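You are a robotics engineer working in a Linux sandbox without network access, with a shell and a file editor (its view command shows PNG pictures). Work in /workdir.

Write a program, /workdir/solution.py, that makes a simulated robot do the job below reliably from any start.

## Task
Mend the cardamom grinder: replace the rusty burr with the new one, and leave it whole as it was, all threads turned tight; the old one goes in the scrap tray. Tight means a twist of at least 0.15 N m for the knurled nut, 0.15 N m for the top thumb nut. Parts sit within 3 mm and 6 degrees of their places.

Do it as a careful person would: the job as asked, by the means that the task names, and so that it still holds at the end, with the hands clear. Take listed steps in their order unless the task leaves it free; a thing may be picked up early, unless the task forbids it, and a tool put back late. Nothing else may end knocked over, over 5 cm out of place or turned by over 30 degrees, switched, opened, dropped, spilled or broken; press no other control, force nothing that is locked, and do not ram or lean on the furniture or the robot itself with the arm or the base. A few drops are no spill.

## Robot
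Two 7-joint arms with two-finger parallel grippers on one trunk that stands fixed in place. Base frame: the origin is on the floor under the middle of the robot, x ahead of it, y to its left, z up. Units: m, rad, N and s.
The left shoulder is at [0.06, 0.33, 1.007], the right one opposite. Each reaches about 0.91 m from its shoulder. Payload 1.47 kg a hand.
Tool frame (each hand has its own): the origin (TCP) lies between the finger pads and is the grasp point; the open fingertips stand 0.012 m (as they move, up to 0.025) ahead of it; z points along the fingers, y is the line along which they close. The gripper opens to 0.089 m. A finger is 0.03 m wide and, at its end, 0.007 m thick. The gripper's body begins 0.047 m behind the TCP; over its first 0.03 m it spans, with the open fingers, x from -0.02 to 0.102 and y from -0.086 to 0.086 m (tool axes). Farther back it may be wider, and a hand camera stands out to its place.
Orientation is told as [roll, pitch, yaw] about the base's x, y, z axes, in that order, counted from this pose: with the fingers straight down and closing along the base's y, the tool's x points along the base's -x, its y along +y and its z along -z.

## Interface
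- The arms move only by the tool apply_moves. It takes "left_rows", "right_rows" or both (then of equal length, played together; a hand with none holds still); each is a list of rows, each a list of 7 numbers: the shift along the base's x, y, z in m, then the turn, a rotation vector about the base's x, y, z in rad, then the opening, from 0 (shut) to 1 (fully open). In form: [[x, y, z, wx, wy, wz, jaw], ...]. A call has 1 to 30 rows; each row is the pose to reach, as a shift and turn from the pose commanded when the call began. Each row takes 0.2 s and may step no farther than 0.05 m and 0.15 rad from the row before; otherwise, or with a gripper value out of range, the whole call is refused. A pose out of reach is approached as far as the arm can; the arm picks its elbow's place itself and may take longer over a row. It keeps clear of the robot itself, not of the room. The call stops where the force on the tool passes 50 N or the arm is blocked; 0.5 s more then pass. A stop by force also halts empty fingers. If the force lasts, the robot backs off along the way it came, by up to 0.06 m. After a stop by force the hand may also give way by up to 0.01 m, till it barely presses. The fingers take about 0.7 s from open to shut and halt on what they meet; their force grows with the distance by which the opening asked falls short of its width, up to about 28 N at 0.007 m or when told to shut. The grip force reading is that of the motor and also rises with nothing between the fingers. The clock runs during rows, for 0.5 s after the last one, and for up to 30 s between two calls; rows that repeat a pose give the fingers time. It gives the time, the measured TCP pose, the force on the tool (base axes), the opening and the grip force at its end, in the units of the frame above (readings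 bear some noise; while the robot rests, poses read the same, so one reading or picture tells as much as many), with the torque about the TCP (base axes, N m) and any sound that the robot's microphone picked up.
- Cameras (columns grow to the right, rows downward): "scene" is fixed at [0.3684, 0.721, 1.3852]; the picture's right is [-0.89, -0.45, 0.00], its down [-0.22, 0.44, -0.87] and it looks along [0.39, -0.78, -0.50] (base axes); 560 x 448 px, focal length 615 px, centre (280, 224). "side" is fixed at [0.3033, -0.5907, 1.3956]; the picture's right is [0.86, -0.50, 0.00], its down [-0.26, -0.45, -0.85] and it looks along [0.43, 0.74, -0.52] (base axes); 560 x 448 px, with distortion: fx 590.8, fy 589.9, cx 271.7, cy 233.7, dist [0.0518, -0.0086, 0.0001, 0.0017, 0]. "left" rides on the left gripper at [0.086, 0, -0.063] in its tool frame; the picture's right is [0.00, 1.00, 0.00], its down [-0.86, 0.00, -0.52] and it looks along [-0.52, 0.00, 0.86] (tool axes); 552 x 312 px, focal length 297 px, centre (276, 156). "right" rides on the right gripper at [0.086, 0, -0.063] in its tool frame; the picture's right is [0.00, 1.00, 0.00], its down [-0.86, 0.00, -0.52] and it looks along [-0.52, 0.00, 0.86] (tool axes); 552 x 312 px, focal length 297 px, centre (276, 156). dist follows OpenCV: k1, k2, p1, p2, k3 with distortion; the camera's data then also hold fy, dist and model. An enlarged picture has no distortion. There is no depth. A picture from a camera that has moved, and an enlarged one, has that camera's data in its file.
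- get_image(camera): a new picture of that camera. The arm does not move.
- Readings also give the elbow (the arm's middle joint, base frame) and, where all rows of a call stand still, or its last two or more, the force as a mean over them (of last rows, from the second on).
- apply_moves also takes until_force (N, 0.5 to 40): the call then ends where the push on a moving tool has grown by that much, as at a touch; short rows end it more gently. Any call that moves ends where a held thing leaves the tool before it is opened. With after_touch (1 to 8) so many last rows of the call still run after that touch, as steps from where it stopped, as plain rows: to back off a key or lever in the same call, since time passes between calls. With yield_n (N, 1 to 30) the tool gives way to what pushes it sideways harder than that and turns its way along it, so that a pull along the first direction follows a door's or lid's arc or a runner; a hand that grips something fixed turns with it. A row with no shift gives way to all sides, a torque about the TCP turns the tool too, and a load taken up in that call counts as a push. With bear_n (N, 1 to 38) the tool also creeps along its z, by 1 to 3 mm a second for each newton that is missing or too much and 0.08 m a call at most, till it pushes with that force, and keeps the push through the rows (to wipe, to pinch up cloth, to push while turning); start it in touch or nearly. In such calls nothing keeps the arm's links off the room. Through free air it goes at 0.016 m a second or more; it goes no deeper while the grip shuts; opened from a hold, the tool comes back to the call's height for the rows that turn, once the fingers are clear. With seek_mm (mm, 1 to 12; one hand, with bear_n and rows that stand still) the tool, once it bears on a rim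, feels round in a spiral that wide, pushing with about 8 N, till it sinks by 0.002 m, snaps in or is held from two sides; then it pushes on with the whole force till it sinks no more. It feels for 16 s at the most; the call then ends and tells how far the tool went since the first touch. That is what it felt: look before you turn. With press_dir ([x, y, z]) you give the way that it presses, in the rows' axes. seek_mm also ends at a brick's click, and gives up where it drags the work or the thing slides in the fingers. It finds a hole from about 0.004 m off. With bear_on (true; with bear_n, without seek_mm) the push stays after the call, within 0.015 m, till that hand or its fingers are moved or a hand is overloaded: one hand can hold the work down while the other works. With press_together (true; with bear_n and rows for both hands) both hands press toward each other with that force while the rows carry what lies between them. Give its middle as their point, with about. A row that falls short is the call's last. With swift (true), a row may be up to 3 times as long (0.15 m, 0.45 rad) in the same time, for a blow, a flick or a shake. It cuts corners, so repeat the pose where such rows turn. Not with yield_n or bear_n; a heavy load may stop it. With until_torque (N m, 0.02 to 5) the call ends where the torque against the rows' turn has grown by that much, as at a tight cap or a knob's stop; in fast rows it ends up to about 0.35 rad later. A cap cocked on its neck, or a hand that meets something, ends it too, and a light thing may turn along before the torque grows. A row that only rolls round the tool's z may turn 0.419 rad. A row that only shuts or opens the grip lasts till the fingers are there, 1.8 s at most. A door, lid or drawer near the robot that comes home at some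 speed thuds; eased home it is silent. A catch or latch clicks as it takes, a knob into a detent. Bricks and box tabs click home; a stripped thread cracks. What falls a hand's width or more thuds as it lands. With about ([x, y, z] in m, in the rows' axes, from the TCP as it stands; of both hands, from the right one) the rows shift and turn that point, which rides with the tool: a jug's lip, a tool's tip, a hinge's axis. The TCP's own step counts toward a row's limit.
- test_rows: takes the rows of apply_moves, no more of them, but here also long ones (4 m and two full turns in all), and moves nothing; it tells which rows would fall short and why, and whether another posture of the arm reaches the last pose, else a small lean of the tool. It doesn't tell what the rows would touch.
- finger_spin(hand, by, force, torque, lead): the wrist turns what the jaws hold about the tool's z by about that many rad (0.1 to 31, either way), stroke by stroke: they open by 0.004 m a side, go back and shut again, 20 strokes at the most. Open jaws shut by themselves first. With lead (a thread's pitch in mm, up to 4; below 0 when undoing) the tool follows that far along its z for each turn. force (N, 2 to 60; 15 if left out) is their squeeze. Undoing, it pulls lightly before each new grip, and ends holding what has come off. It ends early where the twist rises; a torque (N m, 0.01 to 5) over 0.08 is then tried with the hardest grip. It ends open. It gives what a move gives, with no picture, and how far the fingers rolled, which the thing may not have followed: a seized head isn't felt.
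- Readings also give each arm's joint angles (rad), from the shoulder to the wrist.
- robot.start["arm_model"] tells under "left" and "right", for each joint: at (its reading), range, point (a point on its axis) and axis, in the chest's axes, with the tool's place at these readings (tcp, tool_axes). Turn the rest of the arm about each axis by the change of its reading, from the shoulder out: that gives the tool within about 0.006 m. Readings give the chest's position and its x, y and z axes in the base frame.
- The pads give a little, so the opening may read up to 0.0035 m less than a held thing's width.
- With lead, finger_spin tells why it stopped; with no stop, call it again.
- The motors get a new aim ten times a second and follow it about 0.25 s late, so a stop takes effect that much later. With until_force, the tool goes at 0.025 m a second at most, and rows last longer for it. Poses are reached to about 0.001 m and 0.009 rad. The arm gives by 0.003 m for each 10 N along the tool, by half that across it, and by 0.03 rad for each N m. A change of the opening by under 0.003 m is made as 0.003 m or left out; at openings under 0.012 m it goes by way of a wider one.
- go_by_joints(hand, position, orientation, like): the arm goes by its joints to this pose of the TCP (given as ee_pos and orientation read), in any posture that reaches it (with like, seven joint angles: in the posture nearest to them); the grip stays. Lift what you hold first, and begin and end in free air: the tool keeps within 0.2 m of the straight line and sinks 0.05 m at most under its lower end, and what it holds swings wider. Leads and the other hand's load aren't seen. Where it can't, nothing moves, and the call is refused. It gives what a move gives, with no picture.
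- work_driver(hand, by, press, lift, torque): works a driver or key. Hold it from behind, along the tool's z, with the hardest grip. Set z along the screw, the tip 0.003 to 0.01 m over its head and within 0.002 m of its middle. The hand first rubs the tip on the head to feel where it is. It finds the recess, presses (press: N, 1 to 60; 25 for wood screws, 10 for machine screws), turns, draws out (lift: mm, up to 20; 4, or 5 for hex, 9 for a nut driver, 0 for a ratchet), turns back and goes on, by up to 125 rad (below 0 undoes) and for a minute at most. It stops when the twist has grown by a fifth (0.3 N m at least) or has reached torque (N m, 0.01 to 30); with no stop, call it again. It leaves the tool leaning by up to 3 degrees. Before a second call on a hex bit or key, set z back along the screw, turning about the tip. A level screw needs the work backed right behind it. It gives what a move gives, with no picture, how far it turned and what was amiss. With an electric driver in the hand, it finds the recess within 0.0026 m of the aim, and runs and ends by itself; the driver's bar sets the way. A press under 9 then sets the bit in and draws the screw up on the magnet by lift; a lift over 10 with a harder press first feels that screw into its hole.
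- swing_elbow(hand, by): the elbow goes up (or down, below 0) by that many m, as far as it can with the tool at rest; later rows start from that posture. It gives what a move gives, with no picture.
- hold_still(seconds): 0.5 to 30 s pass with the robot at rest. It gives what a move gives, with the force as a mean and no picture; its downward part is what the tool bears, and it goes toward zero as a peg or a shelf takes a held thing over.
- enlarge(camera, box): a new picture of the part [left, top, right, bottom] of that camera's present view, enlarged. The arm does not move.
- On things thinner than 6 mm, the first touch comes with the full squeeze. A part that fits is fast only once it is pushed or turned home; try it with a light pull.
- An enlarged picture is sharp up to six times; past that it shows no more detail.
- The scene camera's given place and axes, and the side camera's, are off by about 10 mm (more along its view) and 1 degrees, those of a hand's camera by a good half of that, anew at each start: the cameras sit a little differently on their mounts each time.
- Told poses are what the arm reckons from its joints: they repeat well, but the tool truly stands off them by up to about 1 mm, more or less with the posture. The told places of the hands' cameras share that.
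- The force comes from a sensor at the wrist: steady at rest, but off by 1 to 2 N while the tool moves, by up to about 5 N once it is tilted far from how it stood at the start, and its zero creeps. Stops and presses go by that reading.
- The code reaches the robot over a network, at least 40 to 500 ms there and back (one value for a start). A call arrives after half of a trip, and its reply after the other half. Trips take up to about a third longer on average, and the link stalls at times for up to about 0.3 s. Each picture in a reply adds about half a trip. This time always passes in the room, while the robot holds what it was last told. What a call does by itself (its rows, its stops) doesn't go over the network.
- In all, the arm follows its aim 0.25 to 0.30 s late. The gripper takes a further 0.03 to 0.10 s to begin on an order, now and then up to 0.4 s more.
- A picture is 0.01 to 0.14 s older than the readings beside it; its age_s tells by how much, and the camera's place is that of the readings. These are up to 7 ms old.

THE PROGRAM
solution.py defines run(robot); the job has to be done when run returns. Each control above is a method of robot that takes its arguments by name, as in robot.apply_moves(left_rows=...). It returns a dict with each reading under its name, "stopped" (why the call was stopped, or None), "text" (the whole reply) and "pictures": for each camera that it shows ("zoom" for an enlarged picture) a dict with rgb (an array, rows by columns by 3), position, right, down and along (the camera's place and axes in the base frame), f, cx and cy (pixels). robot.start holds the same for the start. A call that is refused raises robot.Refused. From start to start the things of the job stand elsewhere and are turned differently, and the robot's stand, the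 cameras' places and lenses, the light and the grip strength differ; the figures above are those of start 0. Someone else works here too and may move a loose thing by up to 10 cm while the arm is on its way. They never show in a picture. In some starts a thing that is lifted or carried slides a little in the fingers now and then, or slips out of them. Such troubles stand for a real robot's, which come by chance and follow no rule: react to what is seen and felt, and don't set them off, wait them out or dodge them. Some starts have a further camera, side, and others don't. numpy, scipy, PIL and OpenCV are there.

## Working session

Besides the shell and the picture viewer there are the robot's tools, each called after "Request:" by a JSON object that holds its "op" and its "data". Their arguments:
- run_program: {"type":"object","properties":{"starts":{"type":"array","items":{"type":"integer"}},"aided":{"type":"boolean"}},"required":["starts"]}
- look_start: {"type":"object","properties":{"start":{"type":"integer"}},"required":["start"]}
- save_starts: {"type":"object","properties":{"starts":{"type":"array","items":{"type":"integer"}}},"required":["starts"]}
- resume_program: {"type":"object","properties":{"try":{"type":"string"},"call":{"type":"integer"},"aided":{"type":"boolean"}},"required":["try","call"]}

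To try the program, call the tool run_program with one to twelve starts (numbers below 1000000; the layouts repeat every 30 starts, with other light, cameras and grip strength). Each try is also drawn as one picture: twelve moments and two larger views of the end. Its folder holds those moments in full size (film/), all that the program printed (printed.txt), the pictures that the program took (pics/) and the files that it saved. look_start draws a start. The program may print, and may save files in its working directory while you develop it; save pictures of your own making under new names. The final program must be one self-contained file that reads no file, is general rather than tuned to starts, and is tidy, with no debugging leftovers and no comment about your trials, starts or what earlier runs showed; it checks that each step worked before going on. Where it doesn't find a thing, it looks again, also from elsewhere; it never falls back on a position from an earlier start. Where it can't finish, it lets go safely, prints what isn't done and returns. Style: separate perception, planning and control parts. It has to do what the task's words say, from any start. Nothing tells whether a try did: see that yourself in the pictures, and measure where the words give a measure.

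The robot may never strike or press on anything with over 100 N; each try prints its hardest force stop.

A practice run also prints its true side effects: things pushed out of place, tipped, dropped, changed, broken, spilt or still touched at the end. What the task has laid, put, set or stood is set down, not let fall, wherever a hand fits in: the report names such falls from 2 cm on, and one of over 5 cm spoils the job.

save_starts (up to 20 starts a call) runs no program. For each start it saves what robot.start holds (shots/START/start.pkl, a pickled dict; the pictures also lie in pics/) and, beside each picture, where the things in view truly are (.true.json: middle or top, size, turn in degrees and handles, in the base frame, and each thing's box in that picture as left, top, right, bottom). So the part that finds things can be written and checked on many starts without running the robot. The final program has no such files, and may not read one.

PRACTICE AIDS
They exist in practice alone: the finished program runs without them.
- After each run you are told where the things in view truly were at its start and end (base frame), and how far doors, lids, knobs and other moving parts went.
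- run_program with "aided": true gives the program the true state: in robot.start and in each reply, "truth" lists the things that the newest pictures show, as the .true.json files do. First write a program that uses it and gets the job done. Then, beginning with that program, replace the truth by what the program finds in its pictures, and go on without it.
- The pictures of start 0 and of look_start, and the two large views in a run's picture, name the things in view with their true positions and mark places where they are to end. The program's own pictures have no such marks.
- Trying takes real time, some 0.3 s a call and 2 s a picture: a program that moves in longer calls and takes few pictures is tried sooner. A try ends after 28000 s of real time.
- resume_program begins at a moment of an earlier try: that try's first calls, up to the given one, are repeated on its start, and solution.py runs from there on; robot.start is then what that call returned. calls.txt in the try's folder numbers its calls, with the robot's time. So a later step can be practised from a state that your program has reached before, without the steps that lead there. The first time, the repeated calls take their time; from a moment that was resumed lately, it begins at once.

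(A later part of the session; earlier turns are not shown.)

```bash
cd /workdir; cat src/30_edges.py src/32_finding.py
```

```text
# ======================================================================================
# Perception
# ======================================================================================

class View:
    """A picture of the hand camera; mount is the camera's true frame within its told one.

    in_the_way lists the things that ride with the camera: the fingers and what they hold.
    """

    def __init__(self, picture, mount, gains=1.0):
        axes = np.column_stack([picture['right'], picture['down'], picture['along']])
        self.told = Frame(picture['position'], axes)
        self.camera = self.told * mount
        self.f, self.centre = picture['f'], np.array([picture['cx'], picture['cy']]) - 0.5
        self.rgb = cv2.GaussianBlur(np.float32(picture['rgb'] * gains), (0, 0), 0.8)
        self.size = np.array(self.rgb.shape[1::-1])
        self.gx = cv2.Sobel(self.rgb, -1, 1, 0) / 8
        self.gy = cv2.Sobel(self.rgb, -1, 0, 1) / 8
        xx, yy = (self.gx ** 2).sum(2), (self.gy ** 2).sum(2)
        self.grain = 0.2 + float(np.sqrt(np.percentile(xx + yy, 35)))
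        doubled = np.dstack([xx - yy, 2 * (self.gx * self.gy).sum(2)])
        doubled /= (xx + yy + (3 * self.grain) ** 2)[..., None]
        self.edge_field = cv2.GaussianBlur(doubled, (0, 0), 1.0)
        self.tool = self.told * CAMERA_IN_TOOL.inverse()
        self.in_the_way = []
        self.changed = np.ones(self.rgb.shape[:2], np.float32)

    def compare(self, earlier, z):
        """Mark what has changed since an earlier overview from the same place.

        Each quarter of an overview has an exposure of its own.
        """
        corners = np.float32(lattice([0, 1], [0, 1], [0])[:, :2] * self.size)
        then = np.float32(earlier.project(self.on_plane(corners, z)))
        before = cv2.warpPerspective(earlier.rgb, cv2.getPerspectiveTransform(then, corners),
                                     tuple(self.size), borderMode=cv2.BORDER_REPLICATE)
        now, before, near = np.log(self.rgb + 15), np.log(before + 15), np.ones((5, 5))
        exposures = np.median((now - before).reshape(2, -1, 2, self.size[0] // 2, 3), (1, 3))
        now -= cv2.resize(exposures, tuple(self.size), interpolation=cv2.INTER_NEAREST)
        excess = np.maximum(now - cv2.dilate(before, near), cv2.erode(before, near) - now).max(2)
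        changed = cv2.morphologyEx(np.float32(excess > 0.12), cv2.MORPH_OPEN, near)
        self.changed = cv2.dilate(changed, near)

    def erase(self, point, radius):
        """Blot out what shows round a point, so that whatever shows there later counts as new."""
        centre = tuple(int(pixel) for pixel in self.project(point))
        cv2.circle(self.rgb, centre, int(radius / self.pixel_size(point)), (0, 0, 0), -1)

    def project(self, points):
        local = self.camera.into(points)
        return self.centre + self.f * local[..., :2] / np.maximum(local[..., 2:], 1e-3)

    def on_plane(self, pixels, z):
        """Where the rays through these pixels meet the level plane at height z."""
        flat = (np.asarray(pixels, float) - self.centre) / self.f
        rays = np.concatenate([flat, np.ones_like(flat[..., :1])], -1) @ self.camera.R.T
        return self.camera.p + rays * ((z - self.camera.p[2]) / rays[..., 2:])

    def shows(self, pixels):
        return np.all((pixels > 2) & (pixels < self.size - 3), -1)

    def pixel_size(self, point):
        """The length that one pixel covers at this point."""
        return self.camera.into(point)[2] / self.f

    def normals(self, points, tangents):
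        """The directions across these edges in the picture."""
        along = self.project(points + 1e-4 * tangents) - self.project(points)
        along /= np.linalg.norm(along, axis=1, keepdims=True) + 1e-12
        return np.column_stack([along[:, 1], -along[:, 0]])


def sample(image, pixels):
    """The image's values at a two-dimensional array of pixels; zero outside it."""
    return cv2.remap(image, pixels.astype(np.float32), None, cv2.INTER_LINEAR)


def hidden(points, eye, things):
    """Which points have one of the things between them and the eye."""
    covered = np.zeros(len(points), bool)
    for thing in things:
        start = thing.frame.into(points)
        ray = thing.frame.into(eye) - start + 1e-9
        for solid in thing.solids:
            a, b = (solid.low - start) / ray, (solid.high - start) / ray
            enter = np.maximum(np.minimum(a, b).max(1), 0.008)
            leave = np.minimum(np.maximum(a, b).min(1), 1.0)
            crossing = np.flatnonzero((leave > enter) & ~covered)
            shares = np.linspace(enter[crossing], leave[crossing], 40).T[..., None]
            covered[crossing] = solid.holds(
                start[crossing, None] + shares * ray[crossing, None]).any(1)
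    return covered


def visible_edges(view, things, others=()):
    """Points and directions of the things' edges that neither they nor the others hide.

    A part that has tumbled is known by its outline alone.
    """
    eye, tumbled = view.camera.p, things[0].frame.tilt > 0.8
    edges = [(thing.frame.out(points), tangents @ thing.frame.R.T)
             for thing in things for solid in thing.solids
             for points, tangents in solid.edges(thing.frame.into(eye), every=tumbled)]
    points, tangents = (np.vstack(column) for column in zip(*edges))
    seen = ~hidden(points, eye, [*things, *others, *view.in_the_way])
    if tumbled:
        rays = points - eye
        aside = np.cross(rays / np.linalg.norm(rays, axis=1, keepdims=True), tangents)
        left, right = (hidden(points + 0.3 * rays + shift * aside, eye, things)
                       for shift in (-2 * MM, 2 * MM))
        seen &= (left != right) & (np.linalg.norm(aside, axis=1) > 0.6)
    return points[seen], tangents[seen]


def edge_scores(view, points, tangents, shifts):
    """How well the picture bears out the edges at each shift, from -1 to 1."""
    if len(points) == 0:
        return np.zeros(len(shifts))
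    nx, ny = view.normals(points, tangents).T
    wanted = np.column_stack([nx * nx - ny * ny, 2 * nx * ny]).astype(np.float32)
    scores = [(sample(view.edge_field, view.project(some[:, None] + points)) * wanted).sum((1, 2))
              for some in np.array_split(shifts, 1 + len(shifts) // 2000)]
    return np.concatenate(scores) / len(points)


def nearest_edges(view, points, tangents, reach):
    """For each edge point the way across it, how many pixels that way the picture has an edge
    that runs alike, and whether it has one within reach."""
    normals = view.normals(points, tangents)
    steps = np.arange(-np.ceil(reach) - 1, np.ceil(reach) + 1.1, 0.5)
    pixels = view.project(points)[:, None] + steps[:, None] * normals[:, None]
    gx, gy = sample(view.gx, pixels), sample(view.gy, pixels)
    nx, ny = normals.T[..., None, None]
    across = np.linalg.norm(gx * nx + gy * ny, axis=2)
    along = np.linalg.norm(gy * nx - gx * ny, axis=2)
    before, here, after = across[:, :-2], across[:, 1:-1], across[:, 2:]
    peak = (here >= before) & (here > after) & (here > 2 * view.grain) & (here > 1.8 * along[:, 1:-1])
    merit = peak * np.sqrt(here) * np.exp(-(steps[1:-1] / reach) ** 2)
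    rows, best = np.arange(len(points)), merit.argmax(1)
    before, here, after = before[rows, best], here[rows, best], after[rows, best]
    offsets = steps[best + 1] + 0.25 * (after - before) / np.maximum(2 * here - before - after, 1e-6)
    return normals, offsets, peak[rows, best] & (np.abs(offsets) < reach)


Fit = namedtuple('Fit', 'frame support count')


def refine(view, build, frame, spread, others=()):
    """Fit the things that build(frame) gives to the picture's edges.

    spread tells how far the frame may be off, along and about the base's axes. The fit's
    support is the share of the edges in sight that the picture bears out, count their number.
    """
    stiffness = np.diag(1 / np.maximum(spread, 1e-6) ** 2)
    change = np.zeros(6)
    fitted = frame
    for reaches in ((5.0, 4.0, 3.0), (2.5, 2.0, 2.0)):
        points, tangents = visible_edges(view, build(fitted), others)
        inside = view.shows(view.project(points))
        own_points, own_tangents = fitted.into(points[inside]), tangents[inside] @ fitted.R
        if inside.sum() < 8:
            return Fit(frame, 0.0, 0)
        for reach in reaches:
            points = fitted.out(own_points)
            normals, offsets, found = nearest_edges(view, points, own_tangents @ fitted.R.T, reach)
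            local = view.camera.into(points)
            pull = np.column_stack([normals, -(normals * local[:, :2]).sum(1) / local[:, 2]])
            pull = pull * view.f / local[:, 2:] @ view.camera.R.T
            slope = np.hstack([pull, np.cross(points - fitted.p, pull)])
            step = np.zeros(6)
            for scale in (0.6 * reach, 0.4 * reach, 0.3 * reach):
                weighted = slope.T * (0.5 * found / (1 + ((offsets - slope @ step) / scale) ** 2))
                step = np.linalg.solve(weighted @ slope + stiffness,
                                       weighted @ offsets - stiffness @ change)
            change += step
            fitted = frame.moved(change[:3], change[3:])
    agree = found & (np.abs(offsets - slope @ step) < 1.3)
    return Fit(fitted, float(agree.mean()), len(agree))


def borne_out(fit, support=0.55, count=20):
    return fit is not None and fit.count >= count and fit.support >= support


def evidence(fit):
    return (fit.support - 0.5) * np.sqrt(fit.count) if fit and fit.count else -np.inf


MAT_COLOUR = np.array([74.0, 95.0, 121.0])


def white_balance(rgb):
    """The gains that give the mat, the large bluish thing in a picture, its own colour."""
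    bluish = rgb[rgb[..., 2] > np.maximum(1.05 * rgb[..., :2].max(-1), 30)]
    return MAT_COLOUR / np.median(bluish, 0) if bluish.size > 0.08 * rgb.size else None


def warmth(rgb):
    """Red against blue: above zero for brass and rust, about zero for steel, below for the mat."""
    return (rgb[..., 0] - rgb[..., 2]) / (rgb[..., 0] + rgb[..., 2] + 10)


def is_blue(rgb):
    return (warmth(rgb) < -0.12) & (rgb[..., 2] > 1.08 * rgb[..., 1])


def is_red(rgb):
    red, green, blue = np.moveaxis(rgb, -1, 0)
    return (red > 1.4 * np.maximum(green, blue) + 8) & (green < 1.2 * blue + 0.1 * red)


def colour_suits(view, faces, warm):
    """For each row of points, whether enough of them have a warm colour, or else a grey one."""
    pixels = view.project(faces)
    rgb = sample(view.rgb, pixels)
    tint = warmth(rgb)
    right = tint > 0.16 if warm else np.abs(tint) < 0.16
    green = rgb[..., 1] > 1.15 * np.maximum(rgb[..., 0], rgb[..., 2]) + 5
    return (right & ~green & view.shows(pixels)).mean(-1) >= 0.35


def patch(view, colour, z):
    """The rectangle round the largest patch of a colour: its frame and half sizes, long first."""
    mask = cv2.morphologyEx(colour(view.rgb).astype(np.uint8), cv2.MORPH_OPEN, np.ones((5, 5)))
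    outlines = cv2.findContours(mask, cv2.RETR_EXTERNAL, cv2.CHAIN_APPROX_SIMPLE)[0]
    if not outlines:
        return None, np.zeros(2)
    outline = view.on_plane(max(outlines, key=cv2.contourArea)[:, 0], z)
    centre, sizes, degrees = cv2.minAreaRect(outline[:, :2].astype(np.float32))
    yaw = np.radians(degrees + 90 * (sizes[1] > sizes[0]))
    return Frame.upright((*centre, z), yaw), np.sort(sizes)[::-1] / 2


def find_mat(view, z):
    frame, halves = patch(view, is_blue, z)
    return (frame, halves) if halves.min() > 0.1 else None


def find_tray(view, z):
    rim = TRAY[1].high[2]
    frame, halves = patch(view, is_red, z + rim)
    return frame.moved(-UP * rim) if np.abs(halves - TRAY[0].high[:2]).max() < 0.008 else None


def best_yaw(view, things, frame, limit=np.pi):
    """The frame, turned about the upright to where the things' off-axis edges fit best."""
    edges = [(thing.frame.out(points) - frame.p, tangents @ thing.frame.R.T)
             for thing in things for solid in thing.solids if not solid.centred
             for points, tangents in solid.edges(thing.frame.into(view.camera.p))]
    if not edges:
        return frame
    arms, tangents = (np.vstack(column) for column in zip(*edges))

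    def score(angle):
        back = turn(UP * angle).T
        return edge_scores(view, arms @ back + frame.p, tangents @ back, np.zeros((1, 3)))[0]

    return frame.moved(spin=UP * max(span(-limit, limit, 0.02), key=score))


def track(view, build, frame, radius, spread, others=(), rises=(0.0,), yaw_limit=0.0):
    """Find things within a radius of where they are expected, at one of the given rises."""
    points, tangents = visible_edges(view, build(frame), others)
    few = slice(None, None, 1 + len(points) // 200)
    across = span(-radius, radius, 2 * view.pixel_size(frame.p + UP * 0.02))
    shifts = lattice(across, across, rises)
    frame = frame.moved(shifts[edge_scores(view, points[few], tangents[few], shifts).argmax()])
    if yaw_limit:
        frame = best_yaw(view, build(frame), frame, yaw_limit)
    return refine(view, build, frame, spread, others)


STANDING = np.array([0.002, 0.002, 0.0004, 0.002, 0.002, 0.03])
LYING = np.array([0.002, 0.002, 0.0006, 0.02, 0.02, 0.12])
LOOSELY = np.array([0.002, 0.002, 0.002, 0.04, 0.04, 0.03])
HELD = np.array([0.0002, 0.0002, 0.002, 0.01, 0.01, 0.03])


def sweep(view, build, rests, places, count):
    """The most promising frames: one of the rests (frames at the origin) at one of the places."""
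    cells = np.unique(np.floor(places[:, :2] / 0.16), axis=0, return_inverse=True)[1].ravel()
    best, choice = np.full(len(places), -1.0), np.zeros(len(places), int)
    for cell in np.unique(cells):
        members = np.flatnonzero(cells == cell)
        middle = places[members].mean(0)
        for index, rest in enumerate(rests):
            points, tangents = visible_edges(view, build(rest.moved(middle)))
            few = slice(None, None, 1 + len(points) // 120)
            scores = edge_scores(view, points[few], tangents[few], places[members] - middle)
            choice[members[scores > best[members]]] = index
            best[members] = np.maximum(best[members], scores)
    for _ in range(min(count, len(places))):
        top = best.argmax()
        yield rests[choice[top]].moved(places[top])
        best[np.linalg.norm(places - places[top], axis=1) < 0.008] = -1


def places_in_view(view, scene, centre, radius):
    """A fine grid of places on the level surfaces round a centre, as far as the view shows."""
    across = span(-radius, radius, 2 * view.pixel_size(centre))
    places = scene.grounded(centre + lattice(across, across, [0.0]))
    return places[scene.on_mat(places, -0.15) & view.shows(view.project(places))]


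def find_grinder(view, scene):
    """Search the whole mat for the grinder."""
    places = places_in_view(view, scene, scene.mat.p, scene.mat_halves[0])
    places = places[scene.on_mat(places, 0.02)] * [1, 1, 0] + UP * scene.mat.p[2]
    fits = []
    for frame in sweep(view, scene.grinder, [Frame()], places, 5):
        frame = best_yaw(view, scene.grinder(frame), frame)
        fits.append(track(view, scene.grinder, frame, 0.006, STANDING * [1, 1, 20, 1, 1, 1],
                          rises=span(-0.04, 0.04, 0.01), yaw_limit=0.1))
    return max(fits, key=lambda fit: fit.support, default=None)


def track_grinder(view, scene, covers=()):
    """Fit the grinder near its last place, without the edges that the covers may hide."""
    start = Frame.upright((*scene.body.p[:2], scene.mat.p[2]), scene.body.yaw)
    return track(view, scene.grinder, start, 0.008, STANDING, [*scene.strewn(), *covers])


def track_on_shaft(view, scene, part, lowest, highest, yaw, yaw_limit):
    """Fit a part on the shaft, its foot between these heights over the grinder's."""
    frame = Frame.upright(scene.body.p + UP * lowest, yaw)
    play = 0.002 if part is RING else 0.0002
    return track(view, part.at, frame, 0.75 * play, np.array([play, play, *LOOSELY[2:]]),
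                 scene.things(without=[part]), span(0, highest - lowest, 0.0005), yaw_limit)


def in_colour(view, part, fit):
    """The fit, without its support if what shows of the part hasn't its colours."""
    for points, warm in part.patches(fit.frame):
        shown = view.shows(view.project(points)) & ~hidden(points, view.camera.p, view.in_the_way)
        if shown.sum() > 2 and not colour_suits(view, points[None, shown], warm)[0]:
            return fit._replace(support=0.0)
    return fit


def track_loose(view, scene, part, radius):
    """Fit a part near the place where it was last known to lie."""
    frame = scene.loose[part]
    return in_colour(view, part, track(view, part.at, frame, radius, LYING, scene.things([part]),
                                       yaw_limit=0.3 * (frame.tilt < 0.3)))


def track_held(view, load):
    """Fit a held part, which may have slid and tipped between the pads. They hide its flanks."""
    fingers = [Thing(finger_solids(load.width - 0.004), view.tool)]
    rises = span(-0.012, 0.002, MM / 2)
    fits = [track(view, load.part.at, view.tool * load.in_hand, 0.0, HELD, fingers, rises)]
    pads = Frame(UP * (finger_reach(load.width) - 0.005))
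    for tip in () if borne_out(fits[0], 0.7) else (0.0, 0.15, -0.15, 0.3, -0.3, 0.5, -0.5):
        frame = view.tool * pads.moved(spin=(0, tip, 0)) * pads.inverse() * load.in_hand
        fits.append(track(view, load.part.at, frame, 0.005, LOOSELY, fingers, rises[::2]))
    return max(fits, key=evidence)


def free_places(view, scene, part, centre, radius):
    """The places round a centre where the view might show a loose part."""
    places = places_in_view(view, scene, centre, radius)
    middles = places + UP * min(part.height, part.width) / 2
    columns, rows = np.clip(view.project(middles), 0, view.size - 1).astype(int).T
    fresh = view.changed[rows, columns] > 0
    taken = [frame.out(other.middle) for other, frame in scene.loose.items() if other is not part]
    for place in taken + scene.decoys:
        fresh &= np.linalg.norm((places - place)[:, :2], axis=1) > 0.012
    return places[fresh]


def find_loose(view, scene, part, centre, radius):
    """Search round a centre for a part that stands there, or else for one that has tumbled."""
    others = scene.things(without=[part])
    places = free_places(view, scene, part, centre, radius)
    fits = []
    for lie in (Frame(), *part.tumbles):
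        if len(places) == 0 or any(borne_out(fit, 0.9, 50) for fit in fits):
            break
        standing = lie.tilt == 0
        face = part.patches(lie)[0][0]
        batches = np.array_split(places, 1 + len(places) // 20000)
        some = places[np.concatenate([colour_suits(view, batch[:, None] + face, part.warm)
                                      for batch in batches])]
        some = some[~hidden(some + face.mean(0), view.camera.p, [*others, *view.in_the_way])]
        yaws = [azimuth(centre)]
        if abs(lie.R[2, 2]) < 0.9:
            yaws = span(-np.pi, np.pi, min(0.22, 0.005 / part.radius))[1:]
        rests = [Frame.upright(np.zeros(3), yaw) * lie for yaw in yaws]
        for frame in sweep(view, part.at, rests, some, 8):
            if standing:
                frame = best_yaw(view, part.at(frame), frame)
            fit = refine(view, part.at, frame, STANDING if standing else LYING, others)
            if not scene.in_body(fit.frame.out(part.surface)).any():
                fits.append(in_colour(view, part, fit))
    return max(fits, key=evidence, default=None)


def ground_flaws(view, colour, points, things):
    """How many of those points of the ground that are in plain sight haven't this colour."""
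    pixels = view.project(points)
    near = [hidden(points + shift, view.camera.p, [*things, *view.in_the_way])
            for shift in circle(0.006, 6)]
    seen = view.shows(pixels) & ~np.any(near, 0)
    return np.count_nonzero(~colour(sample(view.rgb, pixels[None])[0][seen]))


def calibrate(sightings, build):
    """The camera's mount and the grinder's frame, from views of it and its fit in each."""
    matches = []
    for view, frame in sightings:
        points, tangents = visible_edges(view, build(frame))
        normals, offsets, found = nearest_edges(view, points, tangents, 2.0)
        pixels = view.project(points) + offsets[:, None] * normals
        matches.append((view, frame.into(points[found]), pixels[found], normals[found]))
    first = Frame.upright(sightings[0][1].p, sightings[0][1].yaw)

    def unpack(values):
        return Frame(values[:3], turn(values[3:6])), first.moved(values[6:9], UP * values[9])

    def misses(values):
        mount, body = unpack(values)
        across = []
        for view, points, pixels, normals in matches:
            view.camera = view.told * mount
            across.append(((view.project(body.out(points)) - pixels) * normals).sum(1))
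        return np.concatenate(across)

    rough = least_squares(misses, np.zeros(10), x_scale=MM)
    fine = least_squares(misses, rough.x, x_scale=MM, loss='soft_l1', f_scale=0.7)
    return (*unpack(fine.x), float(np.median(np.abs(fine.fun))))


class Camera:
    """The left hand's camera."""
    OVERVIEW = [[(left, top, left + 207, top + 117) for left in (69, 276)] for top in (0, 117)]

    def __init__(self, robot):
        self.robot = robot
        self.mount, self.gains = Frame(), None
        self.whole = View(robot.start['pictures']['left'], self.mount)

    def enlarged(self, box):
        return self.robot.enlarge(camera='left', box=[int(v) for v in box])['pictures']['zoom']

    def close_up(self, tool, point, radius):
        """A view that shows at least this radius round the point, if the camera can."""
        lens = self.whole
        lens.camera = tool * CAMERA_IN_TOOL * self.mount
        half_height = np.clip(radius / lens.pixel_size(point), 30, lens.size[1] / 2)
        half = np.floor(lens.size * half_height / lens.size[1])
        middle = np.clip(np.round(lens.project(point)), half, lens.size - half)
        return View(self.enlarged([*(middle - half), *(middle + half)]), self.mount, self.gains)

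    def overview(self):
        """A sharp view of what lies beyond the fingers, put together from four enlargements."""
        tiles = [[self.enlarged(box) for box in row] for row in self.OVERVIEW]
        rgb = np.vstack([np.hstack([tile['rgb'] for tile in row]) for row in tiles])
        if self.gains is None:
            self.gains = white_balance(rgb)
        return View({**tiles[0][0], 'rgb': rgb}, self.mount, 1.0 if self.gains is None else self.gains)
```

```bash
cd /workdir; cat src/40_planning.py src/50_control.py
```

```text
# ======================================================================================
# Planning
# ======================================================================================

WRIST_RANGE = 2.85
HOVER = 0.070
OVER_SHAFT = SHAFT_TOP + 0.007
STRAIGHT_DOWN = 0.543
LEANS = (-0.3, 1.0)


def spare_reach(points, heading, lean):
    """How much farther the arm could stretch with the TCP at these points."""
    along = Pose(np.zeros(3), heading, lean).frame.R[:, 2]
    to_wrist = points - 0.247 * along - SHOULDER
    ahead = to_wrist @ along
    aside = np.sqrt((to_wrist ** 2).sum(-1) - ahead ** 2)
    return 0.6475 - np.hypot(ahead, aside - 0.076)


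def within_reach(pose):
    """The pose, drawn towards the shoulder as far as it must be."""
    for _ in range(100):
        if spare_reach(*pose) >= 0:
            break
        pose = pose.shifted(-0.002 * level(azimuth(pose.p)))
    return pose


def wrist_angle(heading, point):
    return wrap(heading - np.arctan2(point[..., 1] - SHOULDER[1], point[..., 0] - SHOULDER[0]))


def wrist_limit(lean):
    return WRIST_RANGE if abs(lean) < 0.25 else 1.75


def easiest(heading, point):
    """The heading, give or take full turns, that twists the wrist least."""
    return azimuth(point) + float(wrist_angle(heading, point))


def pinch(point, width, heading, lean):
    """The pose that has the fingertips round an upright line, their lowest corners at this point."""
    tool = Pose(np.zeros(3), heading, lean).frame
    pad = tool.out(np.array([-0.013 * np.clip(lean / 0.5, -1, 1), 0.0, finger_reach(width)]))
    pad[2] = -finger_reach(width) * np.cos(lean) - FINGER_HALF * abs(np.sin(lean))
    return Pose(point - pad, heading, lean)


def grasp_pose(part, foot, heading, lean):
    """The pose to grip an upright part as the shaft needs it."""
    return pinch(foot + UP * part.grip, part.width, heading, lean)


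class Load(namedtuple('Load', 'part in_hand width serves', defaults=[True])):
    """A part between the jaws: its frame in the tool's, the width that they close on, and
    whether this hold serves to put it on the shaft."""

    @classmethod
    def usual(cls, part, lean):
        return cls(part, grasp_pose(part, np.zeros(3), 0.0, lean).frame.inverse(), part.width)

    @property
    def lean(self):
        """The lean that holds it about upright or, if the hand has none for that, on its side."""
        if abs(self.in_hand.R[1, 2]) > 0.7:
            return 0.15
        wanted = float(np.arctan2(self.in_hand.R[0, 2], -self.in_hand.R[2, 2]))
        if abs(wanted - np.clip(wanted, *LEANS)) > 0.6:
            wanted -= np.sign(wanted) * np.pi / 2
        return float(np.clip(wanted, *LEANS))

    @property
    def askew(self):
        """Its yaw from the tool's heading."""
        return (self.pose(np.zeros(3), 0.0).frame * self.in_hand).yaw if self.part.period else 0.0

    @property
    def points(self):
        return np.vstack([hand_points(self.width), self.in_hand.out(self.part.surface)])

    def pose(self, foot, heading):
        """The pose that has the part's foot there."""
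        pose = Pose(np.zeros(3), heading, self.lean)
        return pose.shifted(foot - pose.frame.out(self.in_hand.p))

    def resting_pose(self, place, heading):
        """The pose in which the part, or else the hand, touches the ground at this place."""
        pose = self.pose(place, heading)
        return pose.shifted(UP * (place[2] - pose.frame.out(self.points)[:, 2].min()))


def lookouts(middle):
    """Poses from which the camera looks straight down at the work, first from over its middle."""
    for x, y, height in ((-0.07, 0.0, 0.60), (0.06, 0.10, 0.42), (0.04, -0.12, 0.42),
                         (-0.10, 0.22, 0.45), (-0.10, -0.20, 0.45)):
        pose = Pose(np.zeros(3), 0.0, STRAIGHT_DOWN)
        yield within_reach(pose.shifted(middle + [x, y, height] - pose.frame.out(CAMERA_IN_TOOL.p)))


def calibration_poses(body):
    """Poses well over the grinder that see it with the hand turned every way."""
    heading = azimuth(body.p)
    upright = within_reach(Pose(body.p + UP * 0.235 - 0.02 * level(heading), heading, 0.0))
    return [Pose(body.p + UP * 0.245, heading, 0.75), upright,
            upright._replace(heading=heading + 2.1), upright._replace(heading=heading - 2.1)]


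@lru_cache(maxsize=64)
def hand_points(opening):
    return surface_of(HAND + finger_solids(opening))


def underside(points):
    """The lowest of the points in each narrow upright column."""
    points = points[np.argsort(points[:, 2])]
    columns = np.floor(points[:, :2] / 0.005).astype(int) @ [1000, 1]
    return points[np.unique(columns, return_index=True)[1]]


class Terrain:
    """A map of heights. What lies beside and behind the mat is unknown, so it counts as high."""
    CELL, CELLS = 0.002, 560

    def __init__(self, scene, things, known=0.05):
        self.corner = scene.mat.p[:2] - self.CELL * self.CELLS / 2
        self.top = scene.mat.p[2]
        self.heights = np.full((self.CELLS, self.CELLS), self.top + 0.19, np.float32)
        self.grown = {}
        corners = scene.mat.out(lattice([-1, 1], [-1, 1], [0]) * [*(scene.mat_halves + known), 0])
        self.heights[self.covered(np.vstack([corners, corners - [0.5, 0, 0]]))] = -np.inf
        self.heights[:self.cells(corners)[:, 0].min()] = -np.inf
        self.heights = np.maximum(self.heights, self.top - MAT_THICKNESS)
        self.add(scene.mat.out(lattice([-1, 1], [-1, 1], [0]) * [*scene.mat_halves, 0]))
        for thing in things:
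            for solid in thing.solids:
                self.add(thing.frame.out(solid.surface))

    def cells(self, points):
        return np.clip(((points[..., :2] - self.corner) / self.CELL).astype(np.int32),
                       0, self.CELLS - 1)

    def covered(self, points):
        mask = np.zeros(self.heights.shape, np.uint8)
        cv2.fillConvexPoly(mask, cv2.convexHull(self.cells(points)[:, ::-1].copy()), 1)
        return mask > 0

    def add(self, points):
        np.maximum(self.heights, points[:, 2].max(), out=self.heights, where=self.covered(points))

    def lift(self, cloud, places, margin):
        """How far the cloud of points must rise from each place to clear all by a level margin."""
        if margin not in self.grown:
            size = 2 * int(round(margin / self.CELL)) + 1
            disc = cv2.getStructuringElement(cv2.MORPH_ELLIPSE, (size, size))
            self.grown[margin] = cv2.dilate(self.heights, disc)
        cells = self.cells(places[..., None, :] + cloud)
        under = self.grown[margin][cells[..., 0], cells[..., 1]]
        return (under - cloud[:, 2]).max(-1) - places[..., 2]

    def room(self, points, pose):
        """The level margin that the tool's points have in this pose, or -1 if they touch."""
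        cloud = underside(pose.frame.out(points) - pose.p)
        return next((margin for margin in (0.014, 0.010, 0.006, 0.004, 0.002)
                     if self.lift(cloud, pose.p, margin) <= 0), -1.0)


def plan_path(terrain, points, start, goal, margin, gap):
    """Poses from start to goal that keep the tool's points clear, in one arch that is kept low."""
    stride = max(apart(start.p, goal.p), 0.08 * abs(goal.heading - start.heading),
                 0.15 * abs(goal.lean - start.lean))
    if stride < 0.004:
        return [goal]
    shares = span(0, 1, 0.008 / stride)
    poses = [start.towards(goal, s).at_height(min(start.p[2], goal.p[2])) for s in shares]
    for clearance in (gap, 0.0):
        lifts = [terrain.lift(pose.frame.out(points) - pose.p, pose.p, margin) for pose in poses]
        needed = np.array([pose.p[2] + max(0, lift + clearance) for pose, lift in zip(poses, lifts)]
                          + [start.p[2], goal.p[2]])
        where = np.array([*shares, 0, 1]) * stride
        heights = np.array([(needed - 3 * np.abs(where - here)).max() for here in where[:-2]])
        heights = np.minimum(np.maximum.accumulate(heights), np.maximum.accumulate(heights[::-1])[::-1])
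        poses = [within_reach(pose.at_height(z)) for pose, z in zip(poses, heights)]
    return poses + [goal]


def shaft_headings(scene, part, yaw):
    """Headings to hold a part on the shaft with; the jaws lie across a crank's arm or a bar."""
    if not part.period:
        return [azimuth(scene.body.p)]
    turned = [easiest(yaw + angle, scene.body.p) for angle in np.arange(0, 6, part.period)]
    return turned if abs(turned[0] - azimuth(scene.body.p)) < 2.0 else turned[::-1]


def plan_shaft_grasp(scene, part, frame):
    """The grasp of a part on the shaft with which the arm can also lift it off."""
    grasps = [grasp_pose(part, frame.p, heading, lean) for lean in part.leans
              for heading in shaft_headings(scene, part, frame.yaw)]
    rise = UP * (scene.body.p[2] + OVER_SHAFT - frame.p[2])
    return max(grasps, key=lambda grasp: min(0.002, spare_reach(*grasp.shifted(rise))))


def plan_cranking(frame, knob, angle):
    """The poses that hold a crank's knob while it is turned by an angle."""
    frames = [frame.moved(spin=UP * angle * share) for share in span(0, 1, 0.05 / abs(angle))]
    points = [frame.out(np.array([knob.x, 0, knob.low + 0.004])) for frame in frames]
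    twist = (wrist_angle(frame.yaw, points[0]) + np.pi / 2) % np.pi - np.pi / 2
    headings = azimuth(points[0]) + twist + np.linspace(0, angle, len(points))
    ways = [[pinch(point, knob.width, heading, lean) for point, heading in zip(points, headings)]
            for lean in (0.0, 0.15, 0.3, 0.45)]
    return max(ways, key=lambda way: min(0.015, *(spare_reach(*pose) for pose in way)))


def holds_on(part, frame):
    """The handles of a loose part, each with the headings that suit it and points for the tips.

    A round part that lies on its side can also be gripped by its ends.
    """
    rising = frame.R[2, 2]
    for handle in part.handles:
        if abs(rising) > 0.9:
            point = frame.out(np.array([handle.x, 0, handle.low if rising > 0 else handle.high]))
            yield handle, frame.yaw + np.arange(-12, 12) * np.pi / 12, [point]
        else:
            line = lattice([handle.x], [0], span(handle.low - 0.012, handle.high + 0.012, 0.004))
            yield handle, part.bearing(frame) + np.array([0, np.pi]), frame.out(line) - UP * 0.012
    if abs(rising) < 0.3 and not part.period:
        yield (Handle(0.0, 0.0, part.height, part.height),
               part.bearing(frame) + np.array([-0.5, 0.5]) * np.pi,
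               [frame.out(UP * part.height / 2) - UP * 0.008])


def ways_to_grip(part, frame, lean):
    """Poses that have a handle of a loose part between the jaws, each with that handle and
    with how far it is off the middle of the pads."""
    ground = frame.out(part.surface)[:, 2].min()
    leans = {lean, -0.3, -0.15, 0.0, 0.15, 0.3, 0.45, 0.66, 0.85}
    for handle, headings, points in holds_on(part, frame):
        offsets = (0.0, -0.008, 0.008) if len(points) == 1 else (0.0,)
        for point, heading, any_lean, offset in product(points, headings, leans, offsets):
            twist = np.clip(wrist_angle(heading, point), -WRIST_RANGE, WRIST_RANGE)
            if abs(twist) <= wrist_limit(any_lean):
                heading = azimuth(point) + twist
                tips = np.array([*point[:2], max(point[2], ground + 1.5 * MM)])
                yield pinch(tips + offset * level(heading), handle.width, heading, any_lean), handle, offset


def purchase(load, handle):
    """The length of the handle that the pads cover; 0 if the fingers foul the rest of the part."""
    surface = load.in_hand.out(load.part.surface)
    for opening in (handle.width + 0.004, handle.width + SLACK):
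        if any(solid.holds(surface).any() for solid in HAND + finger_solids(opening)):
            return 0.0
    x, _, z = load.in_hand.out(lattice([handle.x], [0], span(handle.low, handle.high, MM))).T
    return MM * np.count_nonzero((np.abs(x) < FINGER_HALF) & (z < finger_reach(handle.width)))


Pick = namedtuple('Pick', 'pose handle serves')


def plan_pick(scene, part, lean):
    """The best grasp of a loose part: the usual one with this lean, if that can be had.

    Its heading is the part's yaw, if that serves, so that the part goes back as it came.
    """
    frame, choices = scene.loose[part], []
    for pose, handle, offset in ways_to_grip(part, frame, lean):
        load = Load(part, pose.frame.inverse() * frame, handle.width)
        covered = spare_reach(*pose.shifted(UP * 0.02)) > 0.002 and purchase(load, handle)
        if covered < 0.005:
            continue
        askew = abs(wrap(pose.heading - frame.yaw))
        usual = (handle is part.handles[0] and pose.lean == lean and frame.tilt < 0.2
                 and not offset and not (part.period and np.sin(askew) > 0.3))
        landing = load.resting_pose(np.zeros(3), 0.0).frame * load.in_hand
        fall = landing.out(part.surface)[:, 2].min()
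        merit = (0.012 * usual + 0.5 * min(covered, 0.008) - 0.015 * landing.tilt - fall
                 - 0.001 * abs(pose.heading - azimuth(pose.p)) - 0.002 * askew * (frame.tilt < 0.2)
                 - 0.01 * np.sin(askew) * bool(part.period) - 0.002 * abs(pose.lean - lean)
                 - 0.002 * (handle is not part.handles[0]) - 0.5 * abs(offset))
        choices.append((merit, Pick(pose, handle, usual)))
    for known in (0.05, 0.09, 0.15, 0.25):
        terrain = Terrain(scene, scene.obstacles(without=[part]), known)
        best_merit, best = -np.inf, None
        for merit, pick in sorted(choices, key=lambda choice: -choice[0]):
            if merit + 0.010 > best_merit:
                room = min(0.010, terrain.room(hand_points(pick.handle.width + SLACK), pick.pose))
                if room > 0 and merit + room > best_merit:
                    best_merit, best = merit + room, pick
        if best:
            return best
    return None


Spot = namedtuple('Spot', 'foot yaw')


def best_spot(terrain, loads, feet, costs, gap, margin, keep_clear=()):
    """Of these places the cheapest where the part has room, and the hand too in each of its holds."""
    best_cost, best = np.inf, None
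    part = loads[0].part
    low = [cloud[cloud[:, 2] < feet[0, 2] + part.height + 0.005, :2] for cloud in keep_clear]
    for yaw in np.arange(-np.pi, np.pi, np.pi / 10):
        cost, hands = costs, []
        for load in loads:
            pose = load.resting_pose(np.zeros(3), yaw - load.askew)
            twist = np.abs(wrist_angle(pose.heading, feet))
            easy = ((twist < wrist_limit(pose.lean) - 0.2)
                    & (spare_reach(feet + pose.p + UP * 0.05, pose.heading, pose.lean) > 0.006))
            cost = np.where(easy, cost + 0.02 * twist, np.inf)
            hands.append(underside(pose.frame.out(hand_points(load.width + SLACK))))
        shape = underside(Frame.upright(np.zeros(3), yaw).out(part.surface))
        fit = np.flatnonzero(cost < best_cost)
        for cloud, clearance in [(shape, gap)] + [(hand, margin) for hand in hands]:
            fit = fit[terrain.lift(cloud, feet[fit], clearance) <= 0.5 * MM]
        for index in fit[np.argsort(cost[fit])]:
            outline = (shape + feet[index])[:, None, :2]
            if all(np.linalg.norm(outline - cloud, axis=2).min(initial=1) > margin for cloud in low):
                best_cost, best = cost[index], Spot(feet[index], yaw)
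                break
    return best


def parking_costs(scene, part, feet):
    """Near the grinder is good. The limit of reach is bad, and so is the table's brink,
    above all for the nuts, which roll if they fall."""
    far = np.maximum(0, np.linalg.norm((feet - SHOULDER)[:, :2], axis=1) - 0.66)
    brink = np.maximum(0, scene.mat.p[0] - feet[:, 0])
    return (np.linalg.norm(feet - scene.body.p, axis=1) + 0.5 * far
            + (2.0 if part.pitch else 0.5) * brink)


def plan_parking(scene, held, leans):
    """A spot on the mat for the held part, which leaves room for the others that leans lists.

    At each spot the hand, with that part's lean, is clear of the parts that come off earlier.
    """
    feet = scene.mat.out(lattice(*(span(-h, h, 0.01) for h in scene.mat_halves), [0.0]))
    stripped = copy(scene)
    stripped.stack = {}
    pick = NEW_BURR in scene.loose and plan_pick(stripped, NEW_BURR, NEW_BURR.leans[0])
    for_burr = [underside(pick.pose.frame.out(hand_points(NEW_BURR.opening)))] if pick else []
    orders = (sorted(leans, key=lambda part: -part.seat),
              sorted(leans, key=lambda part: -part.width - part.radius))
    spacings = (0.030, 0.014), (0.022, 0.010), (0.014, 0.008), (0.008, 0.004)
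    for (gap, margin), order in product(spacings, orders):
        spots, taken = {}, {}
        for part in order:
            gone = [other for other in leans if other.seat >= part.seat]
            parked = [Thing(other.solids, Frame.upright(*spots[other]))
                      for other in spots if other in gone]
            keep_clear = for_burr + [taken[other] for other in spots if other not in gone]
            terrain = Terrain(scene, scene.obstacles(without=gone) + parked)
            inner = feet[scene.on_mat(feet, gap + min(part.radius, 0.03))]
            loads = [held] * (part is held.part) + [Load.usual(part, leans[part])]
            spot = spots[part] = best_spot(terrain, loads, inner, parking_costs(scene, part, inner),
                                           gap, margin, keep_clear)
            if spot is None:
                break
            taken[part] = underside(loads[-1].pose(*spot).frame.out(loads[-1].points))
        else:
            return spots[held.part]
    return None


def plan_scrapping(scene, held):
    """A spot for the held part in the tray."""
    across = span(-0.024, 0.024, 0.006)
    feet = scene.tray.out(lattice(across, across, [TRAY_FLOOR]))
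    costs = 3 * np.linalg.norm(feet - scene.tray.p, axis=1)
    terrain = Terrain(scene, scene.obstacles())
    spots = (best_spot(terrain, [held], feet, costs, 0.008, margin) for margin in (0.010, 0.004))
    return next((spot for spot in spots if spot), None)


# ======================================================================================
# Control
# ======================================================================================

class Mishap(Exception):
    """A step went wrong in a way that another attempt may mend."""


class Slipped(Mishap):
    """The part has left the fingers."""


class Lost(Exception):
    """A part is nowhere to be seen, or lies where it can't be gripped."""


class Stuck(Exception):
    """The job can't be finished."""


class Arm:
    """The left arm. Its poses are those that the hand camera tells, so both agree."""
    DOWN = np.diag([-1.0, 1.0, -1.0])
    EASY_POSTURE = [0.2, 0.1, 0.25, 1.5, -0.1, 0.9, 0.45]
    ROLL_STEP, TURN_STEP = 0.41, 0.135

    def __init__(self, robot):
        self.robot = robot
        self.reading = robot.start
        self.aim = None
        self.drift = np.zeros(3)
        self.jaw = FULL_OPENING
        self.gripped = None

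    @property
    def tool(self):
        turned = Rotation.from_euler('xyz', self.reading['left_orientation']).as_matrix()
        return Frame(self.reading['left_ee_pos'] + self.drift, turned @ self.DOWN)

    @property
    def force(self):
        return np.array(self.reading['left_force'])

    @property
    def twist(self):
        return self.reading['left_moment'][2]

    @property
    def opening(self):
        return self.reading['left_grip_width']

    @property
    def wrist(self):
        return self.reading['left_joint angles'][6]

    @property
    def wound_up(self):
        """Whether the forearm is rolling over into a posture that has less reach."""
        roll, bend = self.reading['left_joint angles'][4:6]
        return abs(roll) > (0.9 if bend < 0 else 2.4)

    def clear_other_arm(self):
        """Swing the right arm aside about its shoulder."""
        arm = np.array(self.reading['right_ee_pos']) - SHOULDER * [1, -1, 1]
        rows = [[*(turn(UP * angle) @ arm - arm), 0, 0, angle, 1] for angle in -span(0, 0.9, 0.08)]
        self.reading = self.robot.apply_moves(right_rows=np.array(rows[1:]).tolist())

    def unfold(self, pose):
        """Go to a pose in the posture that all later moves keep."""
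        angles = Rotation.from_matrix(pose.frame.R @ self.DOWN).as_euler('xyz')
        self.reading = self.robot.go_by_joints(hand='left', position=(pose.p - self.drift).tolist(),
                                               orientation=angles.tolist(), like=self.EASY_POSTURE)
        self.aim = pose

    def align(self, tool):
        """Take note of where a picture, taken in free air, tells that the tool is."""
        shift = tool.p - self.tool.p
        self.drift += shift
        self.aim = self.aim.shifted((shift + tool.p - self.aim.p) / 2)

    def measured_pose(self, near):
        tool = self.tool
        heading = np.arctan2(tool.R[0, 1], -tool.R[1, 1])
        lean = np.arctan2(tool.R[2, 0], -tool.R[2, 2])
        return Pose(tool.p, near.heading + wrap(heading - near.heading), float(lean))

    def resume_from(self, path):
        """After a stop, find where on the path the commanded pose has come to rest."""
        fine = [a.towards(b, s) for a, b in zip(path, path[1:]) for s in span(0, 1, 0.05)]
        tool = self.tool
        near = min(fine, key=lambda pose: np.linalg.norm(pose.p - tool.p)
                   + 0.05 * np.linalg.norm(pose.frame.R - tool.R))
        measured = self.measured_pose(near)
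        if apart(near.p, tool.p) > 1.5 * MM or abs(near.lean - measured.lean) > 0.02:
            return measured
        return near.at_height(tool.p[2])

    def play(self, poses, jaws=None, **guards):
        """Run one row for each pose. Tells whether the arm was stopped on the way."""
        jaws = jaws or [self.jaw] * len(poses)
        while poses:
            rows = self.rows(poses, jaws)
            self.reading = self.robot.apply_moves(left_rows=rows, **guards)
            path, self.jaw = [self.aim, *poses[:len(rows)]], jaws[len(rows) - 1]
            poses, jaws = poses[len(rows):], jaws[len(rows):]
            stopped = bool(self.reading['stopped'])
            self.aim = self.resume_from(path) if stopped else path[-1]
            if self.gripped and self.opening < self.gripped - 0.006:
                self.gripped = None
                raise Slipped('it left the fingers')
            if stopped:
                return True
        return False

    def rows(self, poses, jaws):
        """The rows for as many of the poses as go into one call."""
        rows, back = [], self.aim.frame.R.T
        rolling = all(pose.lean == self.aim.lean == 0 for pose in poses[:30])
        for pose, jaw in zip(poses[:30], jaws):
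            if rolling:
                spin = UP * (pose.heading - self.aim.heading)
            else:
                spin = Rotation.from_matrix(pose.frame.R @ back).as_rotvec()
                if rows and np.linalg.norm(spin - rows[-1][3:6]) > 0.148:
                    break
            rows.append(np.array([*(pose.p - self.aim.p), *spin, min(1, jaw / FULL_OPENING)]).tolist())
        return rows

    def move(self, way, step, **guards):
        """Follow straight lines through the poses, by at most a step in each row."""
        way = [self.aim, *way]
        legs = [max(np.linalg.norm(b.p - a.p) / step, 1e-6,
                    np.hypot(b.heading - a.heading, b.lean - a.lean) / self.TURN_STEP)
                for a, b in zip(way, way[1:])]
        ends = np.cumsum([0, *legs])
        poses = []
        for at in span(0, ends[-1], 1)[1:-1]:
            leg = np.searchsorted(ends, at) - 1
            poses.append(way[leg].towards(way[leg + 1], (at - ends[leg]) / legs[leg]))
        return self.play(poses + way[-1:], **guards)

    def fly(self, way, step):
        """Move through free air, and make sure of having got there."""
        unloaded = self.force
        for _ in range(2):
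            stopped = self.move(way, step)
            measured = self.measured_pose(self.aim)
            if stopped or np.linalg.norm(self.force - unloaded) > 7:
                self.aim = measured
                self.move([measured.shifted(UP * 0.02)], 0.01)
                raise Mishap('the hand met something on its way')
            if (np.linalg.norm(measured.p - self.aim.p) < 2.5 * MM
                    and np.linalg.norm(self.tool.R - self.aim.frame.R) < 0.04):
                return
            self.aim, way = measured, way[-1:]
        if np.linalg.norm(self.aim.p - way[-1].p) > 0.005:
            raise Mishap('the arm does not reach that far')

    def lower(self, pose, force=3.5):
        """Creep to the pose till something is felt. Tells how far above it the tool ended."""
        self.move([pose], 0.003, until_force=force)
        return self.tool.p[2] - pose.p[2]

    def seek(self):
        """Feel round, pressing down lightly, till the held part finds its way on."""
        self.play([self.aim] * 2, bear_n=8, seek_mm=3, press_dir=[0, 0, -1])
        self.aim = self.aim._replace(p=self.tool.p)

    def open(self, width):
        self.gripped = None
        self.play([self.aim], [width])

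    def shut_on(self, width, poses=()):
        """Shut the jaws, after going through any poses, on something this wide."""
        poses = list(poses) or [self.aim]
        self.play(poses, [self.jaw] * (len(poses) - 1) + [0.0])
        if abs(self.opening - width) > 0.004:
            raise Mishap('the jaws did not close on it')
        self.gripped = self.opening

    def yield_sideways(self, unloaded):
        """Move till something gripped that can't move aside pushes no more."""
        for _ in range(3):
            push = (self.force - unloaded) * [1, 1, 0]
            if np.linalg.norm(push) < 2:
                return
            self.play([self.aim.shifted(np.clip(push * 0.2 * MM, -2 * MM, 2 * MM))])

    def rolled(self, angle, rise, step=ROLL_STEP):
        """The poses that roll the upright tool by an angle while it rises."""
        end = Pose(self.aim.p + UP * rise, self.aim.heading + angle, 0.0)
        return [self.aim.towards(end, s) for s in span(0, 1, step / max(abs(angle), step))[1:]]

    def regrip(self, part, wrist):
        """Let go of a nut, roll the wrist to this angle and grip the nut again."""
        poses = [self.aim, *self.rolled(wrist - self.wrist, 0.0)]
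        self.gripped, self.jaw = None, part.width + 0.010
        self.shut_on(part.width, poses + poses[-1:])

    def tug(self):
        """Pull lightly on the held nut. Tells whether its thread holds it; if not, it is lifted."""
        low, height = self.aim, self.tool.p[2]
        stopped = self.move([low.shifted(UP * 0.005)], 0.001, until_force=5)
        held = stopped or self.tool.p[2] < height + 0.002
        if held:
            self.move([low], 0.002)
        return held

    def unscrew(self, nut, turns):
        """Turn a nut off its thread; it is on by about so many turns. Ends holding it."""
        unloaded, done = self.force, 0.0
        while done < 2 * np.pi * (THREAD_TURNS + 4):
            self.regrip(nut, -WRIST_RANGE)
            self.yield_sideways(unloaded)
            angle = WRIST_RANGE - self.wrist
            self.play(self.rolled(angle, nut.pitch * angle / (2 * np.pi)))
            done += angle
            if done > 2 * np.pi * turns + 1 and not self.tug():
                return
        raise Stuck(f'the {nut.name} does not come off')

    def run_down(self, nut, turns):
        """Turn a nut down its thread till it meets resistance, due in about so many turns."""
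        unloaded, left = self.force, 2 * np.pi * turns - 1.0
        while left > -2 * np.pi * 2.5:
            if self.wrist < 0.6 - WRIST_RANGE or not self.gripped:
                self.regrip(nut, WRIST_RANGE)
                self.yield_sideways(unloaded)
            angle = self.wrist + WRIST_RANGE
            angle, step = (min(angle, left), self.ROLL_STEP) if left > 0.3 else (min(angle, 3), 0.12)
            sink = nut.pitch * angle / (2 * np.pi) * (self.force[2] - unloaded[2] < 5)
            if self.play(self.rolled(-angle, -sink, step), until_torque=0.08):
                return
            left -= angle
        raise Mishap('it does not take to its thread')

    def tighten(self, nut):
        """Twist a nut that has run down till it is firm. Tells the twist that it has borne.

        Where the fingers creep round it before that, brisk strokes take it as far as they can.
        """
        self.open(nut.width + 0.010)
        unloaded = self.twist
        self.regrip(nut, WRIST_RANGE)
        twists = [self.twist - unloaded]
        for _ in range(16):
            self.play(self.rolled(-np.clip((FIRM - twists[-1]) / 3.5, 0.025, 0.06), 0.0) * 2)
            twists.append(self.twist - unloaded)
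            if twists[-1] > FIRM:
                return twists[-1]
        for stroke in range(2):
            if stroke:
                self.regrip(nut, WRIST_RANGE)
            self.play(self.rolled(-WRIST_RANGE - self.wrist, 0.0, 0.3))
            twists.append(self.twist - unloaded)
        return max(twists)

    def loosen(self, nut):
        """Back a nut off its seat by half a turn."""
        unloaded = self.force
        self.regrip(nut, -np.pi / 2)
        self.yield_sideways(unloaded)
        self.play(self.rolled(np.pi, nut.pitch / 2, 0.2))
        self.open(nut.opening)
```

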